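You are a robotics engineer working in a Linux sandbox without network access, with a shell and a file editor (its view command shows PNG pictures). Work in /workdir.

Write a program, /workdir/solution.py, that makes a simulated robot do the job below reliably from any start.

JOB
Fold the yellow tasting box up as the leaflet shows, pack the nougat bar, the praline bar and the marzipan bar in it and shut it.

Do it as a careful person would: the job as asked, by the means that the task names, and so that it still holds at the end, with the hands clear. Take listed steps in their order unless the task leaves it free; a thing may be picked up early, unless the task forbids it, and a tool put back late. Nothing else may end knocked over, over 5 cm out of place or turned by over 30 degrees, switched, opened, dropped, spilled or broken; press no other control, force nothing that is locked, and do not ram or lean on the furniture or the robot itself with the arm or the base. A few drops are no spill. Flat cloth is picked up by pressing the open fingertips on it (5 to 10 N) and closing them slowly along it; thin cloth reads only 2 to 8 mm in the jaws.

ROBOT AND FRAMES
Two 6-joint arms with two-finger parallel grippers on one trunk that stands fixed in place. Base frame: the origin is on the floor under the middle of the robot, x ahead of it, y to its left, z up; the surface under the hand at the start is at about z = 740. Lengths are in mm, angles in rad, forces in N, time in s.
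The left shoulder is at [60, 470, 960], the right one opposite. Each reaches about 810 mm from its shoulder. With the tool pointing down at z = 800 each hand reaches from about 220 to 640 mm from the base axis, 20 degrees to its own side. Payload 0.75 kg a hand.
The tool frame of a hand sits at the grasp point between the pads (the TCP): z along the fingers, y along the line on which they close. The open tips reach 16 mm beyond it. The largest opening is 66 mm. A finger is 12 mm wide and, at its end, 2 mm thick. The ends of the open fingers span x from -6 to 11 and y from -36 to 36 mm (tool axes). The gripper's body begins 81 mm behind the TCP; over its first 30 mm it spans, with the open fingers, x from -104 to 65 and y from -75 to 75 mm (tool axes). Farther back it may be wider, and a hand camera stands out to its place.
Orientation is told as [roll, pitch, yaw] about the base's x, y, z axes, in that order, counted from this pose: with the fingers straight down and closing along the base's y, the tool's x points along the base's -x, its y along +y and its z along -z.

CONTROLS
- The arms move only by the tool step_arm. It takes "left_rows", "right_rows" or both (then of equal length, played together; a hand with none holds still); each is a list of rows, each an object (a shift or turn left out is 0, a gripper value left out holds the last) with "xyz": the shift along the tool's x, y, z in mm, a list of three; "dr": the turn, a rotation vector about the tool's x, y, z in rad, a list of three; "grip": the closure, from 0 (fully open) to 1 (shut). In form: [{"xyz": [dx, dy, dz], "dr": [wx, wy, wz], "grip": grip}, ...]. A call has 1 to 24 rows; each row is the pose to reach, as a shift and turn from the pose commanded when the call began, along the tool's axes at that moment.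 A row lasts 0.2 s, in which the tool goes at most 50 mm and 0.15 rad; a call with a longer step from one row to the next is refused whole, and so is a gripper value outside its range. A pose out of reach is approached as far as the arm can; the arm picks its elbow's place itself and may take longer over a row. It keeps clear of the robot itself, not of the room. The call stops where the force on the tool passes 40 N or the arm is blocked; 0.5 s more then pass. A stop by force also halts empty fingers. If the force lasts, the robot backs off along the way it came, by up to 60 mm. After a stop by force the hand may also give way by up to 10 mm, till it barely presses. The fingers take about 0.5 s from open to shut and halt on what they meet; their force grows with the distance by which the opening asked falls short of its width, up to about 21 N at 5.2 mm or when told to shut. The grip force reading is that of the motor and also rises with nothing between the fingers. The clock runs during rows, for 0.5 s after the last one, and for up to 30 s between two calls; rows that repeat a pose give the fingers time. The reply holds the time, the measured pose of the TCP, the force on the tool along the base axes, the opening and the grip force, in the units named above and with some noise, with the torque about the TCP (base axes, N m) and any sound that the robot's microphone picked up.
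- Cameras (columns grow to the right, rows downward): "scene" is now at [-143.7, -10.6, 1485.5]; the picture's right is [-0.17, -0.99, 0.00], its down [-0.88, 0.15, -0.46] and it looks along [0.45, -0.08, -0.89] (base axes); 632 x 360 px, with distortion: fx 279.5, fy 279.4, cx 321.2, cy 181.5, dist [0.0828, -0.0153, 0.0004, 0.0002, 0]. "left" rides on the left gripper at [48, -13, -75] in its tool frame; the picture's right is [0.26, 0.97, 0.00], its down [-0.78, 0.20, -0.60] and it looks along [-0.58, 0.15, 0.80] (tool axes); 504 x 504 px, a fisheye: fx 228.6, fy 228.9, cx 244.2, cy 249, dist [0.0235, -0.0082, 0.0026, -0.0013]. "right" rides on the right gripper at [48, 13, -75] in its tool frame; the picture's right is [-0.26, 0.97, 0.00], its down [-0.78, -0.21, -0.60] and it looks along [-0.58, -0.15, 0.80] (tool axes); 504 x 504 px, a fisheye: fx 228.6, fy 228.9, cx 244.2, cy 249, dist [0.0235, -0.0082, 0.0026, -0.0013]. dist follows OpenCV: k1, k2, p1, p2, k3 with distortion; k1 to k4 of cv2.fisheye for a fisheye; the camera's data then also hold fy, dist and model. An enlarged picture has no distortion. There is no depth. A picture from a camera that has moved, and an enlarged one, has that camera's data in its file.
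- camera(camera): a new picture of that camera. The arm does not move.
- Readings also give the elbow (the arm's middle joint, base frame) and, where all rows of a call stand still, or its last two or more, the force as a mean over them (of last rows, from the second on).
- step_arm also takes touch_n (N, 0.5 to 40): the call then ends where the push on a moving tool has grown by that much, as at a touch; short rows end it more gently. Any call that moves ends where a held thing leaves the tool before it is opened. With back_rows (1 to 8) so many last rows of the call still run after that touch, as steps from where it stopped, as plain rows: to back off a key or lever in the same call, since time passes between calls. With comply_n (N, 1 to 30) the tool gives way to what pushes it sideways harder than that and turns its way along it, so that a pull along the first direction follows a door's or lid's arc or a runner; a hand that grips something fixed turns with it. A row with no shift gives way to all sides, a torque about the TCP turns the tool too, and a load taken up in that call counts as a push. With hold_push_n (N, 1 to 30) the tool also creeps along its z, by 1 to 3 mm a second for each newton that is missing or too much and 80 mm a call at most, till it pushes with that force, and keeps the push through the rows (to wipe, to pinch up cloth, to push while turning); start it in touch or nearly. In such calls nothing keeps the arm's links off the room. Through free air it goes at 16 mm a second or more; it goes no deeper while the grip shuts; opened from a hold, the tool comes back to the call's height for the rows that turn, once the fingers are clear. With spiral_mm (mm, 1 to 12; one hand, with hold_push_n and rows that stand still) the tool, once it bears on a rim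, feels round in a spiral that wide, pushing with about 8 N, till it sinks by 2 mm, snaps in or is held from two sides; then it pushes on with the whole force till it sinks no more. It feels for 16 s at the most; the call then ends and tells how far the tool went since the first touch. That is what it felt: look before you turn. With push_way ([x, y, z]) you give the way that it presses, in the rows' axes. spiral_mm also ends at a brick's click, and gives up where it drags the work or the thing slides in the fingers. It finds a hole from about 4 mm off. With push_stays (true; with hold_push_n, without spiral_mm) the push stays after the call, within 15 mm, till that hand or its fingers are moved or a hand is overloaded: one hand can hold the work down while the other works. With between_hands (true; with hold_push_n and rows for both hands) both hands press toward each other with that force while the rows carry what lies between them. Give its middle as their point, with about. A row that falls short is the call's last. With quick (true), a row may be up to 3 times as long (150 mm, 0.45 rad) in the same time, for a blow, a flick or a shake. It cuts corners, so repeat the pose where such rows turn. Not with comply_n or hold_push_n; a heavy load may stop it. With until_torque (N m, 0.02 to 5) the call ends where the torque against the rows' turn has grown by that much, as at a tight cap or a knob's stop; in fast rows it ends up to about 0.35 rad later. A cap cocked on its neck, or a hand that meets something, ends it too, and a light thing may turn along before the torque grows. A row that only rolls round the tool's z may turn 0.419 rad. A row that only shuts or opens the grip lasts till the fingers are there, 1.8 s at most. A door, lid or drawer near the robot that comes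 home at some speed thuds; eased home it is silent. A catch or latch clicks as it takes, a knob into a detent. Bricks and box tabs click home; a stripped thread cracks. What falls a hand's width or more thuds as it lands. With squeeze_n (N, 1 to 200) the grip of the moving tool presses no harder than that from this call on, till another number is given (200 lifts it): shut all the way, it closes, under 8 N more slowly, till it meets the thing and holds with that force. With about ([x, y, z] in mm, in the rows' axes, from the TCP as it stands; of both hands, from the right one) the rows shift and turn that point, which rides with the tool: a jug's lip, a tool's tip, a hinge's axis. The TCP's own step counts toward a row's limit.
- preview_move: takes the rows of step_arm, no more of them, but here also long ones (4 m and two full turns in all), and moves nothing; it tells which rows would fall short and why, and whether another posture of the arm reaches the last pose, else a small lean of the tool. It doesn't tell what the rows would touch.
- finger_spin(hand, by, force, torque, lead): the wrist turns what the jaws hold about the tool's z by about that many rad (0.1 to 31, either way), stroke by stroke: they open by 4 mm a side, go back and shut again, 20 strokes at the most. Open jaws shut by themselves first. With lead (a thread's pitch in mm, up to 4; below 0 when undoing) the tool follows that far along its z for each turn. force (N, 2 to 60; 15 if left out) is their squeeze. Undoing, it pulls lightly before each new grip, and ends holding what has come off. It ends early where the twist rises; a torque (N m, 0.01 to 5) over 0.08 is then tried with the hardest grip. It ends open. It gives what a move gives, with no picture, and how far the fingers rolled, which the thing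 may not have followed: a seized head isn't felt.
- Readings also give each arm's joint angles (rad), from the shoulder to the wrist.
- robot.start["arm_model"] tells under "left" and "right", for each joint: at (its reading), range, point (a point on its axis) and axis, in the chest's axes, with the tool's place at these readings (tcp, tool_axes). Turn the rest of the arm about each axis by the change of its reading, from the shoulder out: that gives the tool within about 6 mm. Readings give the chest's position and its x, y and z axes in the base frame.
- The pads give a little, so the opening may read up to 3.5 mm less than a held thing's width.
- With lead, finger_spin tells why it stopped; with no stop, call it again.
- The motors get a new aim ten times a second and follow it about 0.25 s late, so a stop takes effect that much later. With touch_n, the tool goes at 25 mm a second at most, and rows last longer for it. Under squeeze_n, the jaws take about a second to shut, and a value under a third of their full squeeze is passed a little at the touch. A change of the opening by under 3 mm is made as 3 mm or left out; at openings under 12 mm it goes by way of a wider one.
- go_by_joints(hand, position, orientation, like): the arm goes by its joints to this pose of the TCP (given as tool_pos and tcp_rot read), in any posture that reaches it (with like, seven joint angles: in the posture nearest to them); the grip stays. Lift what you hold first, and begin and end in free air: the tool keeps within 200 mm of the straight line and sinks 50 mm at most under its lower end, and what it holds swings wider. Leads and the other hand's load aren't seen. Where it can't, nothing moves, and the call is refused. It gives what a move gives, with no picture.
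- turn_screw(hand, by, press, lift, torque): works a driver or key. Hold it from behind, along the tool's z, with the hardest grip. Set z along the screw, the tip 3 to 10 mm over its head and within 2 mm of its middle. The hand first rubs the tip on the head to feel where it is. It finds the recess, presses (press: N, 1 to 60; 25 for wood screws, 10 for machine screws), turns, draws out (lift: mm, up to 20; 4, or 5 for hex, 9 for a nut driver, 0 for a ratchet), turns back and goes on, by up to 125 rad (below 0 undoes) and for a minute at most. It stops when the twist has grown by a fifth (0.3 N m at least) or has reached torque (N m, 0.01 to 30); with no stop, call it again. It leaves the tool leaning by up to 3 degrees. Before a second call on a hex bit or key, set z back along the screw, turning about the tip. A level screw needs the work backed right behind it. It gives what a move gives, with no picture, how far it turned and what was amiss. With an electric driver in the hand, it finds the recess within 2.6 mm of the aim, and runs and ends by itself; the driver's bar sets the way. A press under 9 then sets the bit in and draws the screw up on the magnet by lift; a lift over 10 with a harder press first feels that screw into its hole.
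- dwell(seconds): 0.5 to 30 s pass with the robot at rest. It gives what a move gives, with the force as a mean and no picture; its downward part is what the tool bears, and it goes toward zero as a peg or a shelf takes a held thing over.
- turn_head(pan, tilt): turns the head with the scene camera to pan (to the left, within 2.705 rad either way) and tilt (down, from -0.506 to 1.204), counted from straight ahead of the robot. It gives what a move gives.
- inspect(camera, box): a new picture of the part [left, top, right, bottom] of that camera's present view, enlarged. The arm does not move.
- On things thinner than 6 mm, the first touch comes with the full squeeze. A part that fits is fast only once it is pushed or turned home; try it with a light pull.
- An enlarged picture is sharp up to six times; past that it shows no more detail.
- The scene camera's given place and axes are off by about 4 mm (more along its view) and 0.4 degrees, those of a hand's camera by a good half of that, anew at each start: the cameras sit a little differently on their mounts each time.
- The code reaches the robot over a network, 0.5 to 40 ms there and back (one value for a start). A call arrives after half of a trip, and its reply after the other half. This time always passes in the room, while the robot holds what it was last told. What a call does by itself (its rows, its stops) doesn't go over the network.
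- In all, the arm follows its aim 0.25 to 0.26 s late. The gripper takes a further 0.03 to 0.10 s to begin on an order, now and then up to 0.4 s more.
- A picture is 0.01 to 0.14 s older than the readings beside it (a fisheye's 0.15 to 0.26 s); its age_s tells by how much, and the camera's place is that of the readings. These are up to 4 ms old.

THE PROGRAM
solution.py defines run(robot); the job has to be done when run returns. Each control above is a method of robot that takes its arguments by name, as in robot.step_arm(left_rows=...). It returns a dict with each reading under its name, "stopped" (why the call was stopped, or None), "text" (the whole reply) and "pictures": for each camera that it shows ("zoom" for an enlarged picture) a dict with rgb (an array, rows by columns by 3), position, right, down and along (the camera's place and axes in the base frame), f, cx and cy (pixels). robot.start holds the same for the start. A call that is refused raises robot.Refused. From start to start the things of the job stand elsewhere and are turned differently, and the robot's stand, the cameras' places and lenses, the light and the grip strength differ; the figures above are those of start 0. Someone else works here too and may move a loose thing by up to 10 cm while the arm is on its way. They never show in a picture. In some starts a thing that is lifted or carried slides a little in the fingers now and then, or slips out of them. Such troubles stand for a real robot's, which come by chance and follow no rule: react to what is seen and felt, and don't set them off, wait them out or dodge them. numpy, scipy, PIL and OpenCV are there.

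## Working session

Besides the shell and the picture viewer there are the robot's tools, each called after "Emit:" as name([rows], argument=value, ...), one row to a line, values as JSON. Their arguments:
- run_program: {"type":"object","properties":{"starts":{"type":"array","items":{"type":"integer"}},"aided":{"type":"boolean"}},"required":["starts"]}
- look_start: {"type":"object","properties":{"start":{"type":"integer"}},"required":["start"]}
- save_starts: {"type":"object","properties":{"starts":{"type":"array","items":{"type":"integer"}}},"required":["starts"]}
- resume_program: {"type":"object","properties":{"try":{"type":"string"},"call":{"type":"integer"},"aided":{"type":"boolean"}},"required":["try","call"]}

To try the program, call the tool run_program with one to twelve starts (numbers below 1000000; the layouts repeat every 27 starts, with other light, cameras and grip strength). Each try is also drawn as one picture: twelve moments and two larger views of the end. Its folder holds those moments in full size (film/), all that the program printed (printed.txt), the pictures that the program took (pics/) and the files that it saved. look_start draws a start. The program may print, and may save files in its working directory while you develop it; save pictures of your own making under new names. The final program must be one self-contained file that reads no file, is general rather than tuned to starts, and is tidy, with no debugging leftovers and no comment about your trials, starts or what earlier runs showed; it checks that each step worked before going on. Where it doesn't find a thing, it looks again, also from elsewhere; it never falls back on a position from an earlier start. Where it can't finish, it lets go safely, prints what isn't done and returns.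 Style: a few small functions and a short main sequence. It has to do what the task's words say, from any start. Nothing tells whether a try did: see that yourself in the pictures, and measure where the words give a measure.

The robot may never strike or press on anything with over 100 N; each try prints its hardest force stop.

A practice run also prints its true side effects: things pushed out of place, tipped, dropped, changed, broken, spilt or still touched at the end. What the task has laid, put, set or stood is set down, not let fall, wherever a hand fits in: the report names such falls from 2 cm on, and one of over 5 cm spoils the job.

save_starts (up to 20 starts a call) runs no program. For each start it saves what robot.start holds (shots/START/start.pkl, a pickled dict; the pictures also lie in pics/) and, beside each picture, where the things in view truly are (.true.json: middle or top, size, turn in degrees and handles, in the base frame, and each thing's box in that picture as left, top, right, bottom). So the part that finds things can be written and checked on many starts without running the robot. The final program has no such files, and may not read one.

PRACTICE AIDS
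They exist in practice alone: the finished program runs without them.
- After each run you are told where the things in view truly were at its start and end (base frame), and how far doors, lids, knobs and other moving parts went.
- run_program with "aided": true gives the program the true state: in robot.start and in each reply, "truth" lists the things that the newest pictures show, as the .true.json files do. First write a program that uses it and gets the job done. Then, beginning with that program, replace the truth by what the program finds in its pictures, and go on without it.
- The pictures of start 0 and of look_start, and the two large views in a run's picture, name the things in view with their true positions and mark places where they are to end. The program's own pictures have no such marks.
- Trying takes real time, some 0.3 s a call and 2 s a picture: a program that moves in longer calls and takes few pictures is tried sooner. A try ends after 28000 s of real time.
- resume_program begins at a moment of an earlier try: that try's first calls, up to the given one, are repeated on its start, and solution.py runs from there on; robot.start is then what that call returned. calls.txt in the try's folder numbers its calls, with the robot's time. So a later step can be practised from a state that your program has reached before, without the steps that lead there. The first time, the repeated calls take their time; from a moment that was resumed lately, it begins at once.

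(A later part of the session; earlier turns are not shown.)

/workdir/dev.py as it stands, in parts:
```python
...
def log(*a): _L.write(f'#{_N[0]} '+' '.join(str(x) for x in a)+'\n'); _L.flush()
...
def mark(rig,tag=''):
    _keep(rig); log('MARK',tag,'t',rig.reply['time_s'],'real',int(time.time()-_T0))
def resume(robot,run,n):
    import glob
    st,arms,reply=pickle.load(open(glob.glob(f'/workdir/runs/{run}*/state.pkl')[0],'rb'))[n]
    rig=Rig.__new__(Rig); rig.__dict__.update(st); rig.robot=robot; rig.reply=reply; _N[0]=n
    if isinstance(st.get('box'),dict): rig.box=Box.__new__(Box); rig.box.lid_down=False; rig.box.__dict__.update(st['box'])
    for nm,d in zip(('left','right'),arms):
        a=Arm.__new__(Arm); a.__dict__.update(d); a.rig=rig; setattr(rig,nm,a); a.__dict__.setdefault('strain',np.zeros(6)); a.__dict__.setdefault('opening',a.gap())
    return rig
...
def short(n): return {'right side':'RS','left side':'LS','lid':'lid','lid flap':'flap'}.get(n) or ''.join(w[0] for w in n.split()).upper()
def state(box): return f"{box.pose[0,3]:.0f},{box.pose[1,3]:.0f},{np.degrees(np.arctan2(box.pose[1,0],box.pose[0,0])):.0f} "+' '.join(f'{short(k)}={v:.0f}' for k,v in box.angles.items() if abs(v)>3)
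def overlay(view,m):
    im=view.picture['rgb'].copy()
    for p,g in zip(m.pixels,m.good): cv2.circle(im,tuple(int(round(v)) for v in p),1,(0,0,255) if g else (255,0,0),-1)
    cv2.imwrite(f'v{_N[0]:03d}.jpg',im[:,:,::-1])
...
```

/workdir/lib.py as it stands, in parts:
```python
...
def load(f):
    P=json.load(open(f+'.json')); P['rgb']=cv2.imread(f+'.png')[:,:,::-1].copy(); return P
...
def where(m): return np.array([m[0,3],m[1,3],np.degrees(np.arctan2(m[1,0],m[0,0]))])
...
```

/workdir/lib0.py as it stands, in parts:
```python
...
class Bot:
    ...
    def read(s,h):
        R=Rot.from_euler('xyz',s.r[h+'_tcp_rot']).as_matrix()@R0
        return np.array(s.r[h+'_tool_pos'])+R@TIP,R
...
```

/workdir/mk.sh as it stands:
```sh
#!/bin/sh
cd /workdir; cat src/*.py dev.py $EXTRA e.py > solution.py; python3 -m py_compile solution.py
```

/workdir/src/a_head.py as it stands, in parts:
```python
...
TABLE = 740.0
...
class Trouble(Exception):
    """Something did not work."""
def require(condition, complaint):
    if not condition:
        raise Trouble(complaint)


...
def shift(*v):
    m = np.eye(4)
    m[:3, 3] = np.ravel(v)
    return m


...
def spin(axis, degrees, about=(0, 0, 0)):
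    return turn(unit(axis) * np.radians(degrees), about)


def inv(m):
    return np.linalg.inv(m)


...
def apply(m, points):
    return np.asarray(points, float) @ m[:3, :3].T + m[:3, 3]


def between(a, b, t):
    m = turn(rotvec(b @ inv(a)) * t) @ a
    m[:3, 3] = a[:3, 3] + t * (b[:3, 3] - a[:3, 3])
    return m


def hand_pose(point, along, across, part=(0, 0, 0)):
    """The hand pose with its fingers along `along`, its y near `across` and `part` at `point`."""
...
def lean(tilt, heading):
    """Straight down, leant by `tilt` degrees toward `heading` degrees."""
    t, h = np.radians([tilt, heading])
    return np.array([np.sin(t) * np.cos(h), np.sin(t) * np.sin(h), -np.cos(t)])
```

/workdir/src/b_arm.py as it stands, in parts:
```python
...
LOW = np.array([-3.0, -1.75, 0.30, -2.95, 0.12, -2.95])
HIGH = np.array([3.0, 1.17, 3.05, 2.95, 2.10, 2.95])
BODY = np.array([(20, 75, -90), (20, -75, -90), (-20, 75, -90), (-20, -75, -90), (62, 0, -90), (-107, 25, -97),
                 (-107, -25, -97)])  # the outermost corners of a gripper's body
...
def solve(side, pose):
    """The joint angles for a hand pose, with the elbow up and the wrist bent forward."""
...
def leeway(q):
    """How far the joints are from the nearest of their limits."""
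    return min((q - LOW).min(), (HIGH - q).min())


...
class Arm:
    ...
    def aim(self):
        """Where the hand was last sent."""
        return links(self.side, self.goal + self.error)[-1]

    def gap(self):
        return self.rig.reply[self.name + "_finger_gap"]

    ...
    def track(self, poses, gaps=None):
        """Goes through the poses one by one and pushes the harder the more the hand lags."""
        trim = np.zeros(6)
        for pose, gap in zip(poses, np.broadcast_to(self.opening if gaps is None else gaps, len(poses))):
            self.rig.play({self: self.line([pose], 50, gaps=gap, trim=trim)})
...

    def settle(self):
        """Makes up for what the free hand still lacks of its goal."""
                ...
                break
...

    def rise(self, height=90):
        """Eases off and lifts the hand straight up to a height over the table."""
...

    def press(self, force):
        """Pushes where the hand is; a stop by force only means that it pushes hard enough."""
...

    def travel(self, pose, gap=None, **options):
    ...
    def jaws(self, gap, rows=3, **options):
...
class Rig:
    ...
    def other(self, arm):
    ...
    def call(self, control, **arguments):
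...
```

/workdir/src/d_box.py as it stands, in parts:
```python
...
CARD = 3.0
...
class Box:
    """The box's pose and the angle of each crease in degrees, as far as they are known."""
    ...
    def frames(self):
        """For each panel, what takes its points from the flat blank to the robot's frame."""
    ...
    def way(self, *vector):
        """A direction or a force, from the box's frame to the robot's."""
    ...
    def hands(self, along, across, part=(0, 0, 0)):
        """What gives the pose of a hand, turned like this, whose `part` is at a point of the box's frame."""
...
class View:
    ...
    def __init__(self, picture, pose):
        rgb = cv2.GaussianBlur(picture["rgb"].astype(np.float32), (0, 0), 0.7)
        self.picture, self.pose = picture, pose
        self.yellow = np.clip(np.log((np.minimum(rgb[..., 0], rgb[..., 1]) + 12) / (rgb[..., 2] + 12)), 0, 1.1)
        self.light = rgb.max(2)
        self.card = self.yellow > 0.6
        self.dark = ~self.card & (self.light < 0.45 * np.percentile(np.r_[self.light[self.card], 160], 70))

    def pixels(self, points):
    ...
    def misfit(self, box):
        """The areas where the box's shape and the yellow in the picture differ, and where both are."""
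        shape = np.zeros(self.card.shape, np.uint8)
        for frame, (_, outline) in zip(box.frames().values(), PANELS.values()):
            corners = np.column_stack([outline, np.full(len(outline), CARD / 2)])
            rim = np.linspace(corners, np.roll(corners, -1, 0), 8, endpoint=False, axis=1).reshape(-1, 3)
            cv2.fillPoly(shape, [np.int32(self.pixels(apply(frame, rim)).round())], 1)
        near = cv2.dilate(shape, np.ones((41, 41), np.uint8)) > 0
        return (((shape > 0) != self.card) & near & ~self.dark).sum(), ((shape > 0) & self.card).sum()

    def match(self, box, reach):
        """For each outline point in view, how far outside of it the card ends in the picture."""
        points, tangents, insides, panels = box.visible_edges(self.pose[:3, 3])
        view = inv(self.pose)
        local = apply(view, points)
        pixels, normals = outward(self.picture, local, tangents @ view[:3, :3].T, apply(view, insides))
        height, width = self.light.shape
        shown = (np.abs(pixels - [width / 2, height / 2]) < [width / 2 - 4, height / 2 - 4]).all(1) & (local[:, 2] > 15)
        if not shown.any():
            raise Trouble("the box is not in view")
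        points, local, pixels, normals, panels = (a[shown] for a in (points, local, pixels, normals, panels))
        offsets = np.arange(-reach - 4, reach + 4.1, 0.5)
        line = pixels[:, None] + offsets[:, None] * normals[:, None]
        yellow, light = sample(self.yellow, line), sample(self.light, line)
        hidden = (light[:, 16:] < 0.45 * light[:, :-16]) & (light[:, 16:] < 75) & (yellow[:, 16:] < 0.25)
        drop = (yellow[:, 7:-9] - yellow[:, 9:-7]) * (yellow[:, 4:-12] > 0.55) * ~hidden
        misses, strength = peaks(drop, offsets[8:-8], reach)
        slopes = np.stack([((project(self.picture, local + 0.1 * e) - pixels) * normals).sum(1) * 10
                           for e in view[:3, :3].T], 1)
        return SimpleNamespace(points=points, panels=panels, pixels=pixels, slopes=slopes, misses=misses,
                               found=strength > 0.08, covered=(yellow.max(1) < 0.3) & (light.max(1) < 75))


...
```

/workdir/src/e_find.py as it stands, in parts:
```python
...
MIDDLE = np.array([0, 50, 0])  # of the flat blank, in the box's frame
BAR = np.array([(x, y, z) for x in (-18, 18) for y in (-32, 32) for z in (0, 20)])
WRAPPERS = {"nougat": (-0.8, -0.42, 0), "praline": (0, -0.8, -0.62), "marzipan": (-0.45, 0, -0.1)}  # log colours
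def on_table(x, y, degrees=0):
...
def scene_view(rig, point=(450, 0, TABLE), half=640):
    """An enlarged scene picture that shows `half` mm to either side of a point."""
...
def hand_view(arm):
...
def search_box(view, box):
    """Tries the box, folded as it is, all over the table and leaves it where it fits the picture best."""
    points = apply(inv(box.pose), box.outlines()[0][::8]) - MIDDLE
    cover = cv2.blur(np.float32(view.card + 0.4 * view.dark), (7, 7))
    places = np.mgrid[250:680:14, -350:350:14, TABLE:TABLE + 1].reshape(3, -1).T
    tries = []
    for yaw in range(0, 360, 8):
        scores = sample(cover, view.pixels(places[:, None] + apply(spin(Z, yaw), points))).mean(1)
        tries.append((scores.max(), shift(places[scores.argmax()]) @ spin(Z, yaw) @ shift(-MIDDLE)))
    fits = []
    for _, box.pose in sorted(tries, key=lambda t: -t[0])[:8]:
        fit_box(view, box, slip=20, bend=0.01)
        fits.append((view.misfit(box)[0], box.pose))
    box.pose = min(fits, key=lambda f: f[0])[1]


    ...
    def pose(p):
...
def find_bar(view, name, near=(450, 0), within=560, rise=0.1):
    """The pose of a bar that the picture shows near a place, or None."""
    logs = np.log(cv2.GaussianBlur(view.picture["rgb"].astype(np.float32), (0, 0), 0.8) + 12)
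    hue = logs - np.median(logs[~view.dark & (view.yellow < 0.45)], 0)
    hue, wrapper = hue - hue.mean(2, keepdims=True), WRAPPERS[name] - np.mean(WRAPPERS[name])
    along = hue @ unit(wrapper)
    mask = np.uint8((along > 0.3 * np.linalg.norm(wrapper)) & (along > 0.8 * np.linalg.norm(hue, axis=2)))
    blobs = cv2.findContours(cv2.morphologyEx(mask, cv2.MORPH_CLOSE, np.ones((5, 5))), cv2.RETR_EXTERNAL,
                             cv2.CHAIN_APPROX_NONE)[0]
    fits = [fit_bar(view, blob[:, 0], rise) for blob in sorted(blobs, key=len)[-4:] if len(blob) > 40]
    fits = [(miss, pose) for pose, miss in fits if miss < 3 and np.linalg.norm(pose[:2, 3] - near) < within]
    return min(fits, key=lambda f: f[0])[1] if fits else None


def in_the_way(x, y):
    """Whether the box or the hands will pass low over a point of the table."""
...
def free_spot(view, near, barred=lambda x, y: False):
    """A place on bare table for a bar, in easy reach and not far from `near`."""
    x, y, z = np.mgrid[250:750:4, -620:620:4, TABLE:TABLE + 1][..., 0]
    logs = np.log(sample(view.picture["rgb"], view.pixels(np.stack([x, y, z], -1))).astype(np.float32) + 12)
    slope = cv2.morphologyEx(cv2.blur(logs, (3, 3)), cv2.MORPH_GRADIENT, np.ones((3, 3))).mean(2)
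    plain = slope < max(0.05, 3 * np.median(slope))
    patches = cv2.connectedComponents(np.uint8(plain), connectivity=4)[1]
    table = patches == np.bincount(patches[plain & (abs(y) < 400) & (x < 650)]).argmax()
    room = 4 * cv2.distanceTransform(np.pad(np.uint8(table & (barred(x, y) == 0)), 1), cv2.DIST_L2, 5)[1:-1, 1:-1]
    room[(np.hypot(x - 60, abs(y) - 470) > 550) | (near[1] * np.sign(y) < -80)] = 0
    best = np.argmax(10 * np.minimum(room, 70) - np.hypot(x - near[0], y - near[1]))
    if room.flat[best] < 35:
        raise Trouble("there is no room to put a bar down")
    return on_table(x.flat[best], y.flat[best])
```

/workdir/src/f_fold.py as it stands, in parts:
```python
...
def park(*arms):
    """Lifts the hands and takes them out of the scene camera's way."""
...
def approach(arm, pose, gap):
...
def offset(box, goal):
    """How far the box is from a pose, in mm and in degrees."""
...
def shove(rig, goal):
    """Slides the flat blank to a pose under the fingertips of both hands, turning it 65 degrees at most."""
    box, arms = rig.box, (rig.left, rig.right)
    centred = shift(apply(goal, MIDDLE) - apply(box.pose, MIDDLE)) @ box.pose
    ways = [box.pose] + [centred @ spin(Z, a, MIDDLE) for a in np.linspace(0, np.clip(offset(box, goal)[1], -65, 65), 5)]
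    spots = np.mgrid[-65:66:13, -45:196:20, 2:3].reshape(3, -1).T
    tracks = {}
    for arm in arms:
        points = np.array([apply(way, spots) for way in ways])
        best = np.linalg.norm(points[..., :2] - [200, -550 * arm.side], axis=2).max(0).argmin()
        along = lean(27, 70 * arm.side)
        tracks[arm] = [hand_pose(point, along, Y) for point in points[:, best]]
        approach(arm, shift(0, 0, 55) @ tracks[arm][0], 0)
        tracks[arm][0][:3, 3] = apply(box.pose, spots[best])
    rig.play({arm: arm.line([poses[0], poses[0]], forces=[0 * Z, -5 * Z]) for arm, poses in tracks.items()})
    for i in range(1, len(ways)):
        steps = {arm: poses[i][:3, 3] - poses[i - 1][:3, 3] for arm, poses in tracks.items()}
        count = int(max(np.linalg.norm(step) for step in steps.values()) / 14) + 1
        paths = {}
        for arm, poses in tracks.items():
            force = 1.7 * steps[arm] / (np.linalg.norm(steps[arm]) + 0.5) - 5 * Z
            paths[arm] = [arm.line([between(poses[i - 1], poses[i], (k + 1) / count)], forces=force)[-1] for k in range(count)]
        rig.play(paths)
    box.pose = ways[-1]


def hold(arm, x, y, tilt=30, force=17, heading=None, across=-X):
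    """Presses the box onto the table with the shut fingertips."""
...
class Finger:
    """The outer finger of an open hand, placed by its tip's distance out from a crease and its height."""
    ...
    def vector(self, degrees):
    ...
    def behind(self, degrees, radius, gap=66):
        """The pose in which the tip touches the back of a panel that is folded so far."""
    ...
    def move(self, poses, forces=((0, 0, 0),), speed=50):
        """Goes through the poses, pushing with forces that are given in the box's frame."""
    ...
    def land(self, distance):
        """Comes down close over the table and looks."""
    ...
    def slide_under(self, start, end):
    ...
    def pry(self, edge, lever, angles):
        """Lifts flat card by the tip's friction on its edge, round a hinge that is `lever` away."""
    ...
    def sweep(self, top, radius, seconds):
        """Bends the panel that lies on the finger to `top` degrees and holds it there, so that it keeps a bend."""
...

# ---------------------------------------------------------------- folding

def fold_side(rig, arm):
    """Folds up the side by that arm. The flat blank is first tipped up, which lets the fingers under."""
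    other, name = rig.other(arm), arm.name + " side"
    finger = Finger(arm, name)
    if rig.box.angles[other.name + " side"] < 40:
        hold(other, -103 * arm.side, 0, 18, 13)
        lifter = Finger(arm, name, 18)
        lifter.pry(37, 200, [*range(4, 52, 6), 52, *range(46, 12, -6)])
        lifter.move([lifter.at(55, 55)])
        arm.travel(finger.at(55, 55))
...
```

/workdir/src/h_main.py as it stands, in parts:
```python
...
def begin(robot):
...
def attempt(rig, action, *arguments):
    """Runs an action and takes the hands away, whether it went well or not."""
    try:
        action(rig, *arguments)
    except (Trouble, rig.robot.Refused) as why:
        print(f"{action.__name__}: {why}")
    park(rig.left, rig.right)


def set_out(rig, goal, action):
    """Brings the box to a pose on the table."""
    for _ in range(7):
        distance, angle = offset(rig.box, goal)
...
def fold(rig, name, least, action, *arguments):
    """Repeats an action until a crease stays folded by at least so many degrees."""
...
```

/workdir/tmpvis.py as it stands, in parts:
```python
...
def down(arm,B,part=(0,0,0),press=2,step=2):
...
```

View /workdir/m.png

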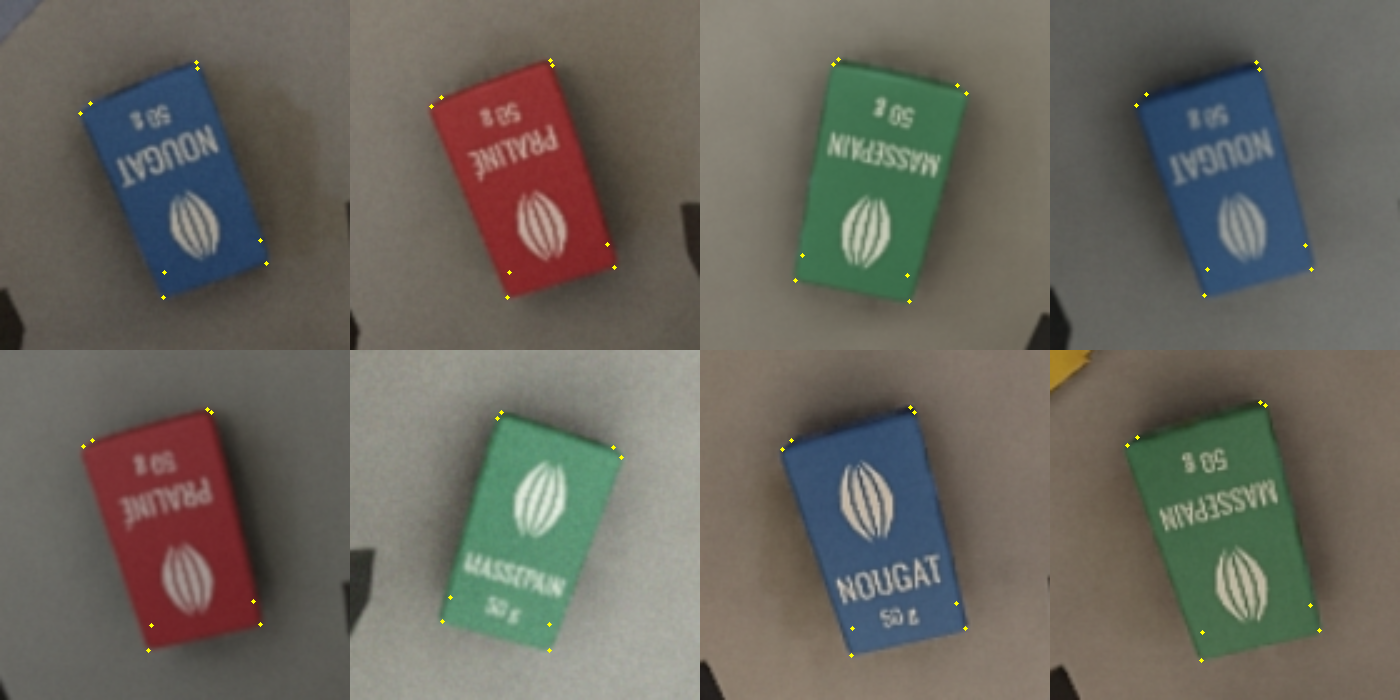

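```bash
cd /workdir && python3 - <<'EOF'
s=open('src/e_find.py').read()
s=s.replace("BAR = np.array([(x, y, z) for x in (-18, 18) for y in (-32, 32) for z in (0, 20)])","BAR = np.array([(x, y, z) for x in (-17.3, 17.3) for y in (-31.3, 31.3) for z in (0.7, 19.3)])  # the rounded corners")
s=s.replace("if miss < 3 and","if miss < 3.5 and")
s=s.replace('''    if room.flat[best] < 35:
        raise Trouble("there is no room to put a bar down")
''','''    require(room.flat[best] > 35, "there is no room to put a bar down")
''')
open('src/e_find.py','w').write(s)
s=open('src/d_box.py').read()
s=s.replace('''        self.dark = ~self.card & (self.light < 0.45 * np.percentile(np.r_[self.light[self.card], 160], 70))
''','''        coloured = np.uint8((self.light + 12 > 1.6 * (rgb.min(2) + 12)) & (self.yellow < 0.3))
        self.hidden = ~self.card & ((self.light < 0.45 * np.percentile(np.r_[self.light[self.card], 160], 70))
                                    | (cv2.morphologyEx(coloured, cv2.MORPH_CLOSE, np.ones((21, 21))) > 0))
''').replace("& ~self.dark)","& ~self.hidden)")
s=s.replace('''        self.picture, self.pose = picture, pose
''','''        self.picture, self.pose, self.rgb = picture, pose, rgb
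''')
s=s.replace('''        if not shown.any():
            raise Trouble("the box is not in view")
''','''        require(shown.any(), "the box is not in view")
''')
open('src/d_box.py','w').write(s)
s=open('src/e_find.py').read()
s=s.replace("view.dark","view.hidden")
s=s.replace('''np.log(cv2.GaussianBlur(view.picture["rgb"].astype(np.float32), (0, 0), 0.8) + 12)''','np.log(view.rgb + 12)')
open('src/e_find.py','w').write(s)
EOF
cat >> src/f_fold.py <<'EOF'


def drag(arm, goal):
    """Slides the box along under the fingertips that hold it down."""
    box = arm.rig.box
    step = goal[:3, 3] - box.pose[:3, 3]
    arm.move(shift(step) @ arm.aim(), forces=3.5 * step / (np.linalg.norm(step) + 1) - 12 * Z, speed=40)
    arm.press(-17 * Z)
    box.pose = shift(step) @ box.pose


def raise_front(rig):
    """Pries up the inner wall's edge, gets under the front wall and bends it up."""
    hold(rig.left, -38, 28)
    drag(rig.left, FAR)
    finger = Finger(rig.right, "front wall", 20, 12)
    if rig.box.angles["wall top"] < 12:
        finger.pry(78, 78, (8, 17, 25))
        finger.move([finger.at(86, 50)])
        rig.box.angles["wall top"] = 26
    finger.tilt = 25
    finger.land(85)
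    finger.slide_under(80, 64)
    finger.tilt = 33
    arc = ((10, 37), (20, 33), (35, 29), (55, 27), (75, 27), (97, 27), (97, 27))
    finger.move([finger.at(40, 1)] + [finger.behind(*step) for step in arc],
                [-Z - 1.5 * finger.out] + [2.2 * finger.vector(a + 90) - np.cos(np.radians(a)) * finger.out for a, _ in arc])
    rig.call("dwell", seconds=1)
    finger.move([finger.at(20, 25), finger.at(62, 22)], speed=80)


def lock_front(rig):
    """Rolls the inner wall over the ears between the jaws, then presses its tabs home with the other hand."""
    box, left, right = rig.box, rig.left, rig.right
    hold(left, -38, 28)
    drag(left, FAR)

    def inner_tip(y, z, gap):
        return box.hands(-Z, -Y, -gap / 2 * Y)(35, y, z)

    right.travel(inner_tip(-125, 95, 36), 36)
    right.move(inner_tip(-125, 52, 36), rest=1)
    look(right, 8)
    right.track([inner_tip(*step) for step in ROLL], [step[2] for step in ROLL])
    right.jaws(0, squeeze_n=8)
    left.move(left.aim(), left.aim() @ shift(0, 0, -50), shift(0, 50, 20) @ left.aim() @ shift(0, 0, -50))
    box.angles.update({"front wall": 88, "wall top": 62, "inner wall": 118})
    at, clicks = box.hands(lean(64, 0), -X), rig.clicks
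    approach(left, at(-100, -55, 70), 0)
    left.move(at(-60, -55, 52), at(-60, -55, 42))
    for force in 10, 16, 22:
        left.press(box.way(0, force / 12, -force))
    left.move(at(-60, -55, 42), at(-65, -55, 60), at(-150, -55, 75))
    right.jaws(30, squeeze_n=200)
    require(rig.clicks > clicks, "the tabs have not clicked")
    box.angles.update({"front wall": 90, "wall top": 88, "inner wall": 92})


def take_front(rig):
    """Pinches the locked front wall with the right hand; gives the hand's pose in the box's frame."""
    grip = hand_pose([0, -58, 17], -Z, -Y)
    approach(rig.right, shift(0, 0, 70) @ rig.box.pose @ grip, 36)
    rig.right.move(rig.box.pose @ grip)
    rig.right.jaws(0, rows=6, squeeze_n=8)
    return grip


def slide_tray(rig, goal):
    grip = take_front(rig)
    rig.right.move(*[shift(Z) @ between(rig.box.pose, goal, t) @ grip for t in np.linspace(0, 1, 6)], speed=60)
    rig.right.settle()
    rig.box.pose = goal
    rig.right.jaws(30, squeeze_n=200)


def start_back(rig):
    """Tips the tray to get a finger under the lid, and lifts the lid so that it stays off the table."""
    box, right = rig.box, rig.right
    grip = take_front(rig)
    finger = Finger(rig.left, "left lid wing")
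    finger.land(57)
    held = right.aim()
    right.move(box.pose @ spin(X, 10, -63 * Y) @ inv(box.pose) @ held)
    finger.slide_under(52, 10)
    right.move(held)
    right.jaws(30, squeeze_n=200)
    right.rise(80)
    hold(right, 10, 10, 28)
    arc = [shift(box.way(95 * (lean(90 + a, 90) - Y))) @ finger.at(12, 1) for a in (10, 20, 30, 40, 50)]
    rig.left.move(*arc, rest=10)
    rig.left.move(*arc[::-1], finger.at(60, 15))


def bend_on_lid(rig, arm, name, top, spot, heading):
    """Bends a wing or the flap, while the other hand presses the lid down beside it."""
    finger = Finger(arm, name)
    finger.land(54)
    finger.slide_under(50, 12)
    hold(rig.other(arm), *spot, 35, 14, heading, lean(90, heading) * (1 if heading > 135 else -1))
    rig.box.lid_down = True
    look(arm, 10)
    finger.move([finger.at(14, 1)], [-Z])
    finger.sweep(top, 23, 5)


def on_lid(box, wall, lid, reach, off=0):
    """A point on the lid's outer face and the way to push there, both in the box's frame."""
    shape = Box(np.eye(4))
    shape.angles.update({"back wall": wall, "lid": lid})
    frame = shape.frames()["lid"]
    return apply(frame, [0, 99.7 + reach, -off]), frame[:3, 2]


def hold_front(rig):
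    """Bears on the front wall with the broad side of the right hand's fingers."""
    at = rig.box.hands(lean(62, 90), -Y)
    approach(rig.right, at(0, -75, 85), 0)
    rig.right.move(at(0, -50, 52), at(0, -50, 42))
    rig.right.settle()
    rig.right.press(rig.box.way(0, 4, -14))


def raise_back(rig):
    """Pushes the back wall upright by the lid."""
    box, at = rig.box, rig.box.hands(lean(50, -90), X)
    hold_front(rig)
    rig.left.travel(at(0, 260, 60), 0)
    rig.left.move(at(0, 240, 25), rest=1)
    look(rig.left)
    points, ways = zip(*[on_lid(box, *angles, 85) for angles in ((30, 0), (45, 5), (60, 10), (75, 15), (88, 30), (90, 42))])
    rig.left.move(at(0, 195, 18))
    rig.left.move(*[at(p) for p in points], forces=[2 * box.way(w) for w in ways], speed=70, rest=5)
    rig.left.move(*[at(p) for p in points[:1:-1]], at(on_lid(box, 45, 10, 85, 35)[0]), at(0, 230, 150))


def shut_lid(rig):
    """The left hand brings the lid over and backs the box; the right guides the flap in behind the front wall."""
    box, left, right = rig.box, rig.left, rig.right

    def pusher(wall, lid, tilt, reach, off=0):
        return box.hands(lean(tilt, -90), Y, -33 * Y)(on_lid(box, wall, lid, reach, off)[0])

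    hold_front(rig)
    approach(left, pusher(45, 10, 50, 70, 35), 66)
    left.move(*[pusher(*step) for step in CLOSING], part=-33 * Y, speed=70,
              forces=[3 * box.way(on_lid(box, *step[:2], 0)[1]) for step in CLOSING])
    box.angles.update({"back wall": 90, "lid": 66})
    right.move(right.aim(), shift(0, 0, 10) @ right.aim() @ shift(0, 0, -40))
    right.move(shift(box.way(0, -60, 50)) @ right.aim())
    at = box.hands(lean(30, 90), Y, 1.7 * Y)
    right.travel(at(0, -150, 90))
    right.move(at(0, -92, 46), rest=1)
    look(right)
    right.track([at(0, y, z) for y, z in ((-82, 45), (-62, 45), (-52, 45), (-47, 45), (-47, 45), (-49, 36))])
    start = left.aim()
    left.move(shift(-8 * Z) @ start, shift(-16 * Z) @ start, forces=[box.way(0, -3, -5), box.way(0, -3, -7)], speed=40)
    right.move(at(0, -58, 52), at(0, -90, 70))
    left.move(shift(-21 * Z) @ start, forces=-8 * Z, rest=10)
EOF
python3 - <<'EOF'
s=open('/workdir/src/f_fold.py').read()
s=s.replace('''# ---------------------------------------------------------------- folding
''','''# ---------------------------------------------------------------- folding

# Where the box stands for the steps: with its lid away from the robot, or to the left.
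MID, FAR, NEAR, ACROSS = on_table(395, 0, -90), on_table(420, 0, -90), on_table(365, 0, -90), on_table(385, -55)
# The inner fingertip's y and z in the box's frame and the opening, while the jaws roll the front wall.
ROLL = [(-105, 57, 36), (-90, 66, 36), (-72, 70, 36), (-56, 69, 36), (-47, 63, 36), (-41, 55, 36), (-37.5, 46, 36),
        (-37, 37, 35), (-38, 30, 32), (-40, 24, 28), (-44, 19, 22), (-49, 17, 15), (-53, 17, 10), (-58, 17, 0)]
# The angles of the back wall, the lid and the hand, and how far up the lid it pushes.
CLOSING = [(50, 18, 50, 70), (75, 20, 50, 65), (88, 32, 45, 60), (90, 50, 35, 57), (90, 60, 30, 57), (90, 66, 28, 57)]

''')
open('/workdir/src/f_fold.py','w').write(s)
EOF
cat > src/g_bars.py <<'EOF'


# ---------------------------------------------------------------- the bars

def locate_bar(rig, name):
    """Looks for a bar with the scene camera, then closer, then with the hands' cameras."""
    for y, half in (0, 640), (0, 250), (-350, 330), (350, 330):
        bar = find_bar(scene_view(rig, (450, y, TABLE), half), name)
        if bar is not None:
            return bar
    for arm in rig.right, rig.left:
        for y in 400, 150:
            arm.travel(hand_pose([440, -y * arm.side, 950], -Z, Y), 66, rest=1)
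            bar = find_bar(hand_view(arm), name, rise=3)
            park(arm)
            if bar is not None:
                return bar
    raise Trouble(f"the {name} bar is not found")


def plan_carry(rig, bar, goals):
    """The arm, grip and goal with which a bar is carried most upright, or None."""
    leans = [(pitch, roll) for pitch in (0, -12, 12, -24, 24, -36, 36, -48, 48) for roll in (0, -8, 8, -16, 16)]
    for pitch, roll in sorted(leans, key=lambda a: abs(a[0]) + 2.5 * abs(a[1])):
        plans = []
        for arm in rig.left, rig.right:
            for goal in goals if bar[1, 3] * arm.side < 60 else ():
                for flip in 1, -1:
                    grip = shift(11 * Z) @ spin(X, pitch) @ spin(Y, roll) @ hand_pose(0 * Z, -Z, flip * X)
                    poses = [bar, shift(75 * Z) @ bar, goal] + [shift(45 * Z) @ between(bar, goal, t / 9) for t in range(10)]
                    joints = np.array([solve(arm.side, pose @ grip) for pose in poses])
                    if leeway(joints) > 0.08:
                        plans.append((np.abs(joints[:, 5]).max() + np.ptp(joints[:, 5]), arm, grip, goal))
        if plans:
            return min(plans, key=lambda plan: plan[0])[1:]
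    return None


def holding(arm):
    return 28 < arm.gap() < 42


def pick(arm, name, bar, grip):
    """Takes a bar gently and lifts it a little; gives the pose in which it lay."""
    arm.travel(shift(75 * Z) @ bar @ grip, 66)
    for height in 75, 30:
        arm.move(shift(height * Z) @ bar @ grip, rest=1)
        seen = find_bar(hand_view(arm), name, bar[:2, 3], 30, rise=20)
        require(seen is not None and abs(seen[:3, 0] @ bar[:3, 0]) > 0.95, f"the {name} bar has been moved")
        bar = seen if seen[:3, 0] @ bar[:3, 0] > 0 else seen @ spin(Z, 180)
    arm.move(bar @ grip, speed=50)
    arm.settle()
    arm.jaws(0, rows=8, squeeze_n=5)
    require(holding(arm), f"the {name} bar is not in the hand")
    arm.move(shift(26 * Z) @ bar @ grip, speed=50)
    return bar


def put_down(arm, pose):
    arm.move(pose, speed=40, rest=1)
    arm.jaws(42, squeeze_n=200)
    arm.rise()


def put_aside(rig, name, bar, spot):
    plan = plan_carry(rig, bar, [spot @ spin(Z, yaw) for yaw in range(0, 360, 30)])
    require(plan, f"the {name} bar is out of reach")
    arm, grip, goal = plan
    goal = shift(0, 0, pick(arm, name, bar, grip)[2, 3] - TABLE) @ goal @ grip
    arm.move(shift(26 * Z) @ goal)
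    put_down(arm, goal)


def put_in(rig, name, bar, slot):
    """Carries a bar low to the box's side, over the wall and into its place; a far one is first brought nearer."""
    box = rig.box
    plan = plan_carry(rig, bar, [box.pose @ shift(slot, 3, CARD) @ spin(Z, yaw) for yaw in (0, 180)])
    if not plan:
        near = apply(box.pose, [170 * np.sign(slot or -bar[1, 3]), 0, 0])
        return put_aside(rig, name, bar, free_spot(scene_view(rig), near))
    arm, grip, goal = plan
    place = inv(box.pose) @ goal @ grip
    beside = shift(135 * arm.side - slot, 0, 0) @ place
    pick(arm, name, bar, grip)
    arm.move(box.pose @ shift(23 * Z) @ beside, rest=1)
    try:
        look(arm)
        require(holding(arm), f"the {name} bar has slipped out")
    except Trouble:
        put_down(arm, shift(-26 * Z) @ arm.aim())
        raise
    arm.move(box.pose @ shift(44 * Z) @ beside)
    arm.settle()
    arm.move(box.pose @ shift(44 * Z) @ place, box.pose @ shift(22 * Z) @ place)
    arm.settle()
    put_down(arm, box.pose @ place)


def packed(box, bar):
    return (np.abs(apply(inv(box.pose) @ bar, BAR)[:, :2] - [0, 3]) < [72, 48]).all()
EOF
cat >> src/h_main.py <<'EOF'


def clear_table(rig):
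    """Puts aside the bars that lie where the box will be worked on."""
    for name in WRAPPERS:
        for _ in range(5):
            bar = locate_bar(rig, name)
            if not in_the_way(*apply(bar, BAR).T[:2]).any():
                break
            attempt(rig, put_aside, name, bar, free_spot(scene_view(rig), bar[:3, 3], in_the_way))
        else:
            raise Trouble(f"the {name} bar cannot be put aside")


def pack(rig):
    bars = {name: locate_bar(rig, name) for name in WRAPPERS}
    slots = dict(zip(sorted(bars, key=lambda name: bars[name][1, 3]), (45, 0, -45)))
    for name, bar in bars.items():
        for _ in range(6):
            attempt(rig, put_in, name, bar, slots[name])
            survey(rig)
            bar = locate_bar(rig, name)
            if packed(rig.box, bar):
                break
        else:
            raise Trouble(f"the {name} bar is not in the box")


def lay_out(rig):
    clear_table(rig)
    set_out(rig, MID, shove)
    clear_table(rig)


def fold_sides(rig):
    for arm in rig.right, rig.left:
        fold(rig, arm.name + " side", 76, fold_side, arm)


def fold_ears(rig):
    for arm in rig.left, rig.right:
        for end, name in (-1, "front"), (1, "back"):
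            fold(rig, f"{arm.name} {name} ear", 75, fold_ear, arm, end)


def fold_front(rig):
    fold(rig, "front wall", 35, raise_front)
    fold(rig, "front wall", 82, lock_front)


def fold_wings(rig):
    set_out(rig, NEAR, slide_tray)
    fold(rig, "back wall", 9, start_back)
    fold(rig, "left lid wing", 82, bend_on_lid, rig.left, "left lid wing", 150, (30, 156), 180)
    fold(rig, "right lid wing", 82, bend_on_lid, rig.right, "right lid wing", 150, (20, 156), 30)


def fold_back(rig):
    set_out(rig, ACROSS, slide_tray)
    fold(rig, "lid flap", 40, bend_on_lid, rig.left, "lid flap", 95, (0, 162), 90)
    fold(rig, "back wall", 35, raise_back)


def fill(rig):
    set_out(rig, NEAR, slide_tray)
    pack(rig)


def shut(rig):
    set_out(rig, ACROSS, slide_tray)
    fold(rig, "lid", 85, shut_lid)


STEPS = lay_out, fold_sides, fold_ears, fold_front, fold_wings, fold_back, fill, shut
EOF
python3 - <<'EOF'
s=open('/workdir/src/h_main.py').read()
s=s.replace('''        print(f"{action.__name__}: {why}")
    park(rig.left, rig.right)
''','''        print(f"{action.__name__}: {why}")
        for arm in rig.left, rig.right:
            arm.move(arm.pose())
            arm.jaws(min(arm.gap() + 12, 66), squeeze_n=200)
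    rig.box.lid_down = False
    park(rig.left, rig.right)
''')
open('/workdir/src/h_main.py','w').write(s)
s=open('/workdir/dev.py').read()
s+='''
def tbars(rig):
    T=rig.truth; T=T['things'] if isinstance(T,dict) else T
    return ' '.join(f"{t['name'][:3]}({t['centre'][0]:.0f},{t['centre'][1]:.0f},{t['centre'][2]:.0f},{t['yaw']:.0f}{',tilt%d'%t['tilt'] if t['tilt'] else ''})" for t in T if 'bar' in t['name'])
def diff(rig):
    T=getattr(rig,'truth',None)
    if T is None: return state(rig.box)
    T=T['things'] if isinstance(T,dict) else T; o=[]; box=rig.box
    for t in T:
        n=t['name'].replace('yellow tasting box','').strip()
        if n=='': o.append(f"{t['centre'][0]:.0f},{t['centre'][1]:.0f},{t['yaw']:.0f}"+(f" tilt{t['tilt']}" if t['tilt'] else '')+f" d({box.pose[0,3]-t['centre'][0]:.0f},{box.pose[1,3]-t['centre'][1]:.0f},{(np.degrees(np.arctan2(box.pose[1,0],box.pose[0,0]))-t['yaw']+180)%360-180:.0f})")
        elif 'now' in t and n in box.angles:
            a,b=t['now'],box.angles[n]; last=_last.get(n,0)
            if abs(a-b)>6: o.append(f"{short(n)}={a:.0f}/{b:.0f}")
            elif abs(a-last)>3: o.append(f"{short(n)}={a:.0f}")
            else: continue
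            _last[n]=a
    return ' '.join(o)
_last={}; _q=[]
_agrees=agrees
def agrees(view,box):
    a,b=view.misfit(box); _q.append(round(a/max(b,1),2)); _q.append(view); return _agrees(view,box)
def _flush(rig,tag):
    r=[x for x in _q[::2]]; v=_q[-1] if _q else None; _q.clear()
    if v is not None:
        try:
            m=v.match(rig.box,3); m.good=m.found&(np.abs(m.misses)<1.5); overlay(v,m)
        except Trouble: pass
    log(tag,*r,diff(rig))
_look=look
def look(arm,*a,**k):
    p=arm.pose()
    try: _look(arm,*a,**k)
    finally: _flush(arm.rig,f' look {arm.name[0]} {(arm.pose()-p)[:3,3].round().astype(int).tolist()}'.replace(', ',','))
_survey=survey
def survey(rig,*a):
    try: _survey(rig,*a)
    finally: _flush(rig,' survey')
_attempt=attempt
def attempt(rig,action,*a):
    log(action.__name__,*[getattr(x,'name',x) for x in a if not isinstance(x,np.ndarray)]); _attempt(rig,action,*a)
_print=print
def print(*a): log('PRINT',*a,[(f.name,f.lineno) for f in traceback.extract_tb(__import__('sys').exc_info()[2])][1:4])
_locate=locate_bar
def locate_bar(rig,name):
    b=_locate(rig,name)
    if name=='nougat' or hasattr(rig,'verbose'): log(' bar',name,b[:2,3].round(),tbars(rig) if hasattr(rig,'truth') else '')
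    return b
def peek(rig,tag=''):
    rig.call('camera',camera='scene'); log('  peek',tag,diff(rig))
def steps(rig,a,b):
    for i in range(a,b): STEPS[i](rig); mark(rig,f'after {i} {STEPS[i].__name__}')
def where_from(robot,*runs):
    import glob
    for r in runs:
        for f in glob.glob(f'/workdir/runs/{r}*/state.pkl'):
            for n,(st,arms,reply) in pickle.load(open(f,'rb')).items():
                if reply['time_s']==robot.start['time_s'] and np.allclose(reply['left_tool_pos'],robot.start['left_tool_pos'],atol=.3): best=(f.split('/')[3],n)
    return resume(robot,*best)
'''
open('/workdir/dev.py','w').write(s)
EOF
cat > e.py <<'EOF'
def experiment(robot):
    rig=begin(robot); steps(rig,0,8)
EOF
./mk.sh; cat > t.py <<'EOF'
from lib import *
import lib
rng=np.random.default_rng(0); worst=[]
for i in range(400):
    B=on_table(rng.uniform(350,490),rng.uniform(-135,135),rng.uniform(0,360) if i%2 else rng.choice([0,180])+rng.uniform(-35,35)); box=Box(B); goal=MID
    for it in range(3):
        centred = shift(apply(goal, MIDDLE) - apply(box.pose, MIDDLE)) @ box.pose
        ways = [box.pose] + [centred @ spin(Z, a, MIDDLE) for a in np.linspace(0, np.clip(offset(box, goal)[1], -65, 65), 5)]
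        spots = np.mgrid[-65:66:13, -45:196:20, 2:3].reshape(3, -1).T; P={}; lw=9
        for side in (1,-1):
            points = np.array([apply(way, spots) for way in ways])
            best = np.linalg.norm(points[..., :2] - [200, -550 * side], axis=2).max(0).argmin()
            P[side]=[hand_pose(p, lean(27,70*side), Y) for p in points[:, best]]
            lw=min(lw,min(leeway(solve(side,p)) for p in P[side]+[shift(0,0,55)@P[side][0]]))
        sep=min(np.linalg.norm(apply(a,BODY)[:,None]-apply(b,BODY),axis=2).min() for a,b in zip(P[1],P[-1]))
        gy=min(apply(b,BODY)[:,1].min()-apply(a,BODY)[:,1].max() for a,b in zip(P[1],P[-1]))
        worst.append((lw,np.linalg.norm(P[1][0][:3,3]-P[-1][0][:3,3]),sep,gy,min(p[0,3] for s in P for p in P[s]),*where(box.pose))); box.pose=ways[-1]
w=np.array(worst); np.set_printoptions(precision=2)
for c in range(5): print(c,np.percentile(w[:,c],[0,2,10,50]),w[w[:,c].argmin()])
EOF
python3 t.py
```

```text
0 [-0.17 -0.03  0.07  0.15] [ -0.17 207.88 137.63 103.05 184.35 352.16  17.32  68.86]
1 [120.   130.   130.   149.35] [  0.14 120.    24.47 -27.93 330.07 458.95 104.89 -10.05]
2 [14.86 53.1  71.12 74.36] [   0.15  120.     14.86  -39.03  330.91  474.58  -63.26 -164.52]
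3 [-39.03   2.96  68.65  71.12] [   0.15  120.     14.86  -39.03  330.91  474.58  -63.26 -164.52]
4 [177.25 220.42 294.26 350.  ] [ -0.08 207.88 138.2   96.55 177.25 350.03  35.67 108.37]
```

```bash
cd /workdir && cat > t.py <<'EOF'
from lib import *
import lib
np.set_printoptions(precision=2)
for tilt,head,vx,ac in ((27,90,280,0),(27,90,280,1),(22,90,250,1),(27,80,300,1),(32,90,300,1),(25,90,350,1)):
  rng=np.random.default_rng(0); worst=[]
  for i in range(150):
    B=on_table(rng.uniform(350,490),rng.uniform(-135,135),rng.uniform(0,360) if i%4==0 else rng.choice([0,180])+rng.uniform(-35,35)); box=Box(B); goal=MID
    for it in range(3):
        centred = shift(apply(goal, MIDDLE) - apply(box.pose, MIDDLE)) @ box.pose
        ways = [box.pose] + [centred @ spin(Z, a, MIDDLE) for a in np.linspace(0, np.clip(offset(box, goal)[1], -65, 65), 5)]
        spots = np.mgrid[-65:66:13, -45:196:20, 2:3].reshape(3, -1).T; P={}; lw=9
        for side in (1,-1):
            points = np.array([apply(way, spots) for way in ways])
            best = (np.linalg.norm(points[..., :2] - [vx, -550 * side], axis=2)+3*np.maximum(290-points[...,0],0)).max(0).argmin()
            P[side]=[hand_pose(p, lean(tilt,head*side), X*side if ac else Y) for p in points[:, best]]
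            qs=np.array([solve(side,p) for p in P[side]+[shift(0,0,55)@P[side][0]]]); m=np.minimum(qs-LOW,HIGH-qs).min(0)
            if m.min()<lw: lw=m.min(); j=m.argmin()
        gy=min(apply(b,BODY)[:,1].min()-apply(a,BODY)[:,1].max() for a,b in zip(P[1],P[-1]))
        worst.append((lw,np.linalg.norm(P[1][0][:3,3]-P[-1][0][:3,3]),gy,min(p[0,3] for s in P for p in P[s]),j,*where(box.pose))); box.pose=ways[-1]
  w=np.array(worst); print(tilt,head,vx,ac,[np.percentile(w[:,c],[0,2,50]).round(2).tolist() for c in range(4)],w[w[:,0].argmin()][4:].round())
EOF
python3 t.py
```

```text
27 90 280 0 [[-0.23, 0.08, 0.35], [130.0, 130.0, 152.64], [-5.23, 27.1, 78.07], [236.77, 275.33, 350.0]] [  1. 464. 134. -23.]
27 90 280 1 [[-0.23, 0.1, 0.34], [130.0, 130.0, 152.64], [17.94, 50.27, 101.23], [236.77, 275.33, 350.0]] [  1. 464. 134. -23.]
22 90 250 1 [[-0.22, 0.05, 0.38], [130.0, 130.0, 143.18], [-9.82, 19.01, 82.46], [236.77, 275.23, 350.0]] [  1. 457. 112. -30.]
27 80 300 1 [[-0.23, 0.1, 0.23], [130.0, 130.0, 152.64], [23.02, 53.19, 99.65], [236.77, 277.31, 350.0]] [  1. 464. 134. -23.]
32 90 300 1 [[-0.25, 0.13, 0.32], [130.0, 130.0, 152.64], [43.6, 73.77, 120.23], [236.77, 277.31, 350.0]] [  1. 464. 134. -23.]
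25 90 350 1 [[-0.22, 0.06, 0.34], [130.0, 130.0, 164.01], [35.99, 83.2, 93.69], [244.87, 280.72, 350.0]] [  1. 489. -64. -61.]
```

```bash
cd /workdir && cat > t.py <<'EOF'
from lib import *
import lib
np.set_printoptions(precision=2)
for tilt,head,vx,ac in ((30,90,300,1),(34,90,300,1)):
  rng=np.random.default_rng(0); worst=[]
  for i in range(300):
    B=on_table(rng.uniform(350,490),rng.uniform(-140,140),rng.uniform(0,360) if i%4==0 else rng.choice([0,180])+rng.uniform(-35,35)); box=Box(B); goal=MID
    for it in range(4):
        step=apply(goal, MIDDLE) - apply(box.pose, MIDDLE); centred = shift(step) @ box.pose
        ways = [box.pose] + [centred @ spin(Z, a, MIDDLE) for a in np.linspace(0, np.clip(offset(box, goal)[1], -65, 65)*(np.linalg.norm(step)<80), 5)]
        spots = np.mgrid[-65:66:13, -85:196:20, 2:3].reshape(3, -1).T; P={}; lw=9
        for side in (1,-1):
            points = np.array([apply(way, spots) for way in ways])
            best = (np.linalg.norm(points[..., :2] - [vx, -550 * side], axis=2)+3*np.maximum(310-points[...,0],0)).max(0).argmin()
            P[side]=[hand_pose(p, lean(tilt,head*side), X*side if ac else Y) for p in points[:, best]]
            qs=np.array([solve(side,p) for p in P[side]+[shift(0,0,55)@P[side][0]]]); m=np.minimum(qs-LOW,HIGH-qs).min(0)
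            if m.min()<lw: lw=m.min(); j=m.argmin()
        gy=min(apply(b,BODY)[:,1].min()-apply(a,BODY)[:,1].max() for a,b in zip(P[1],P[-1]))
        worst.append((lw,np.linalg.norm(P[1][0][:3,3]-P[-1][0][:3,3]),gy,min(p[0,3] for s in P for p in P[s]),j,*where(box.pose))); box.pose=ways[-1]
  w=np.array(worst); print(tilt,head,vx,ac,[np.percentile(w[:,c],[0,2,50]).round(2).tolist() for c in range(4)],w[w[:,0].argmin()][4:].round())
EOF
python3 t.py
```

```text
30 90 300 1 [[-0.13, 0.18, 0.25], [130.0, 130.0, 176.92], [107.66, 112.61, 112.61], [276.74, 305.44, 310.0]] [   1.  487.   52. -126.]
34 90 300 1 [[-0.09, 0.19, 0.27], [130.0, 130.0, 176.92], [122.9, 127.85, 127.85], [276.74, 305.44, 310.0]] [   1.  487.   52. -126.]
```

```bash
cd /workdir && sed -i 's/3\*np.maximum(310-points\[...,0\],0)/2*np.maximum(abs(points[...,0]-390)-80,0)/; s/((30,90,300,1),(34,90,300,1))/((32,90,300,1),(32,90,250,1))/' t.py && python3 t.py && python3 - <<'EOF'
s=open('/workdir/src/f_fold.py').read()
a=s.index('    centred = shift(apply(goal'); b=s.index('        approach(arm, shift(0, 0, 55)')
s=s[:a]+'''    step = apply(goal, MIDDLE) - apply(box.pose, MIDDLE)
    angle = np.clip(offset(box, goal)[1], -65, 65) * (np.linalg.norm(step) < 80)
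    ways = [box.pose] + [shift(step) @ box.pose @ spin(Z, a, MIDDLE) for a in np.linspace(0, angle, 5)]
    spots = np.mgrid[-65:66:13, -85:196:20, 2:3].reshape(3, -1).T
    points, tracks = np.array([apply(way, spots) for way in ways]), {}
    for arm in arms:
        stretch = np.linalg.norm(points[..., :2] - [280, -550 * arm.side], axis=2)
        best = (stretch + 2 * np.maximum(abs(points[..., 0] - 390) - 80, 0)).max(0).argmin()
        tracks[arm] = [hand_pose(point, lean(32, 90 * arm.side), X * arm.side) for point in points[:, best]]
'''+s[b:]
open('/workdir/src/f_fold.py','w').write(s)
EOF
./mk.sh
cat > last.sh <<'EOF'
#!/bin/sh
# last.sh RUN [from-call] : logs of all starts of a run
cd /workdir; for r in runs/$1*; do echo "== $r"; awk -v n=${2:-0} '{c=substr($1,2)+0; if (c>=n) print}' $r/log.txt | cut -c1-200; done
EOF
```

```text
32 90 300 1 [[0.05, 0.25, 0.26], [130.0, 130.0, 176.92], [87.04, 120.23, 120.23], [272.64, 303.9, 310.0]] [   1.  466. -137.  131.]
32 90 250 1 [[0.05, 0.24, 0.26], [130.0, 130.0, 176.92], [87.04, 120.22, 120.23], [263.92, 299.04, 310.0]] [   1.  466. -137.  131.]
```

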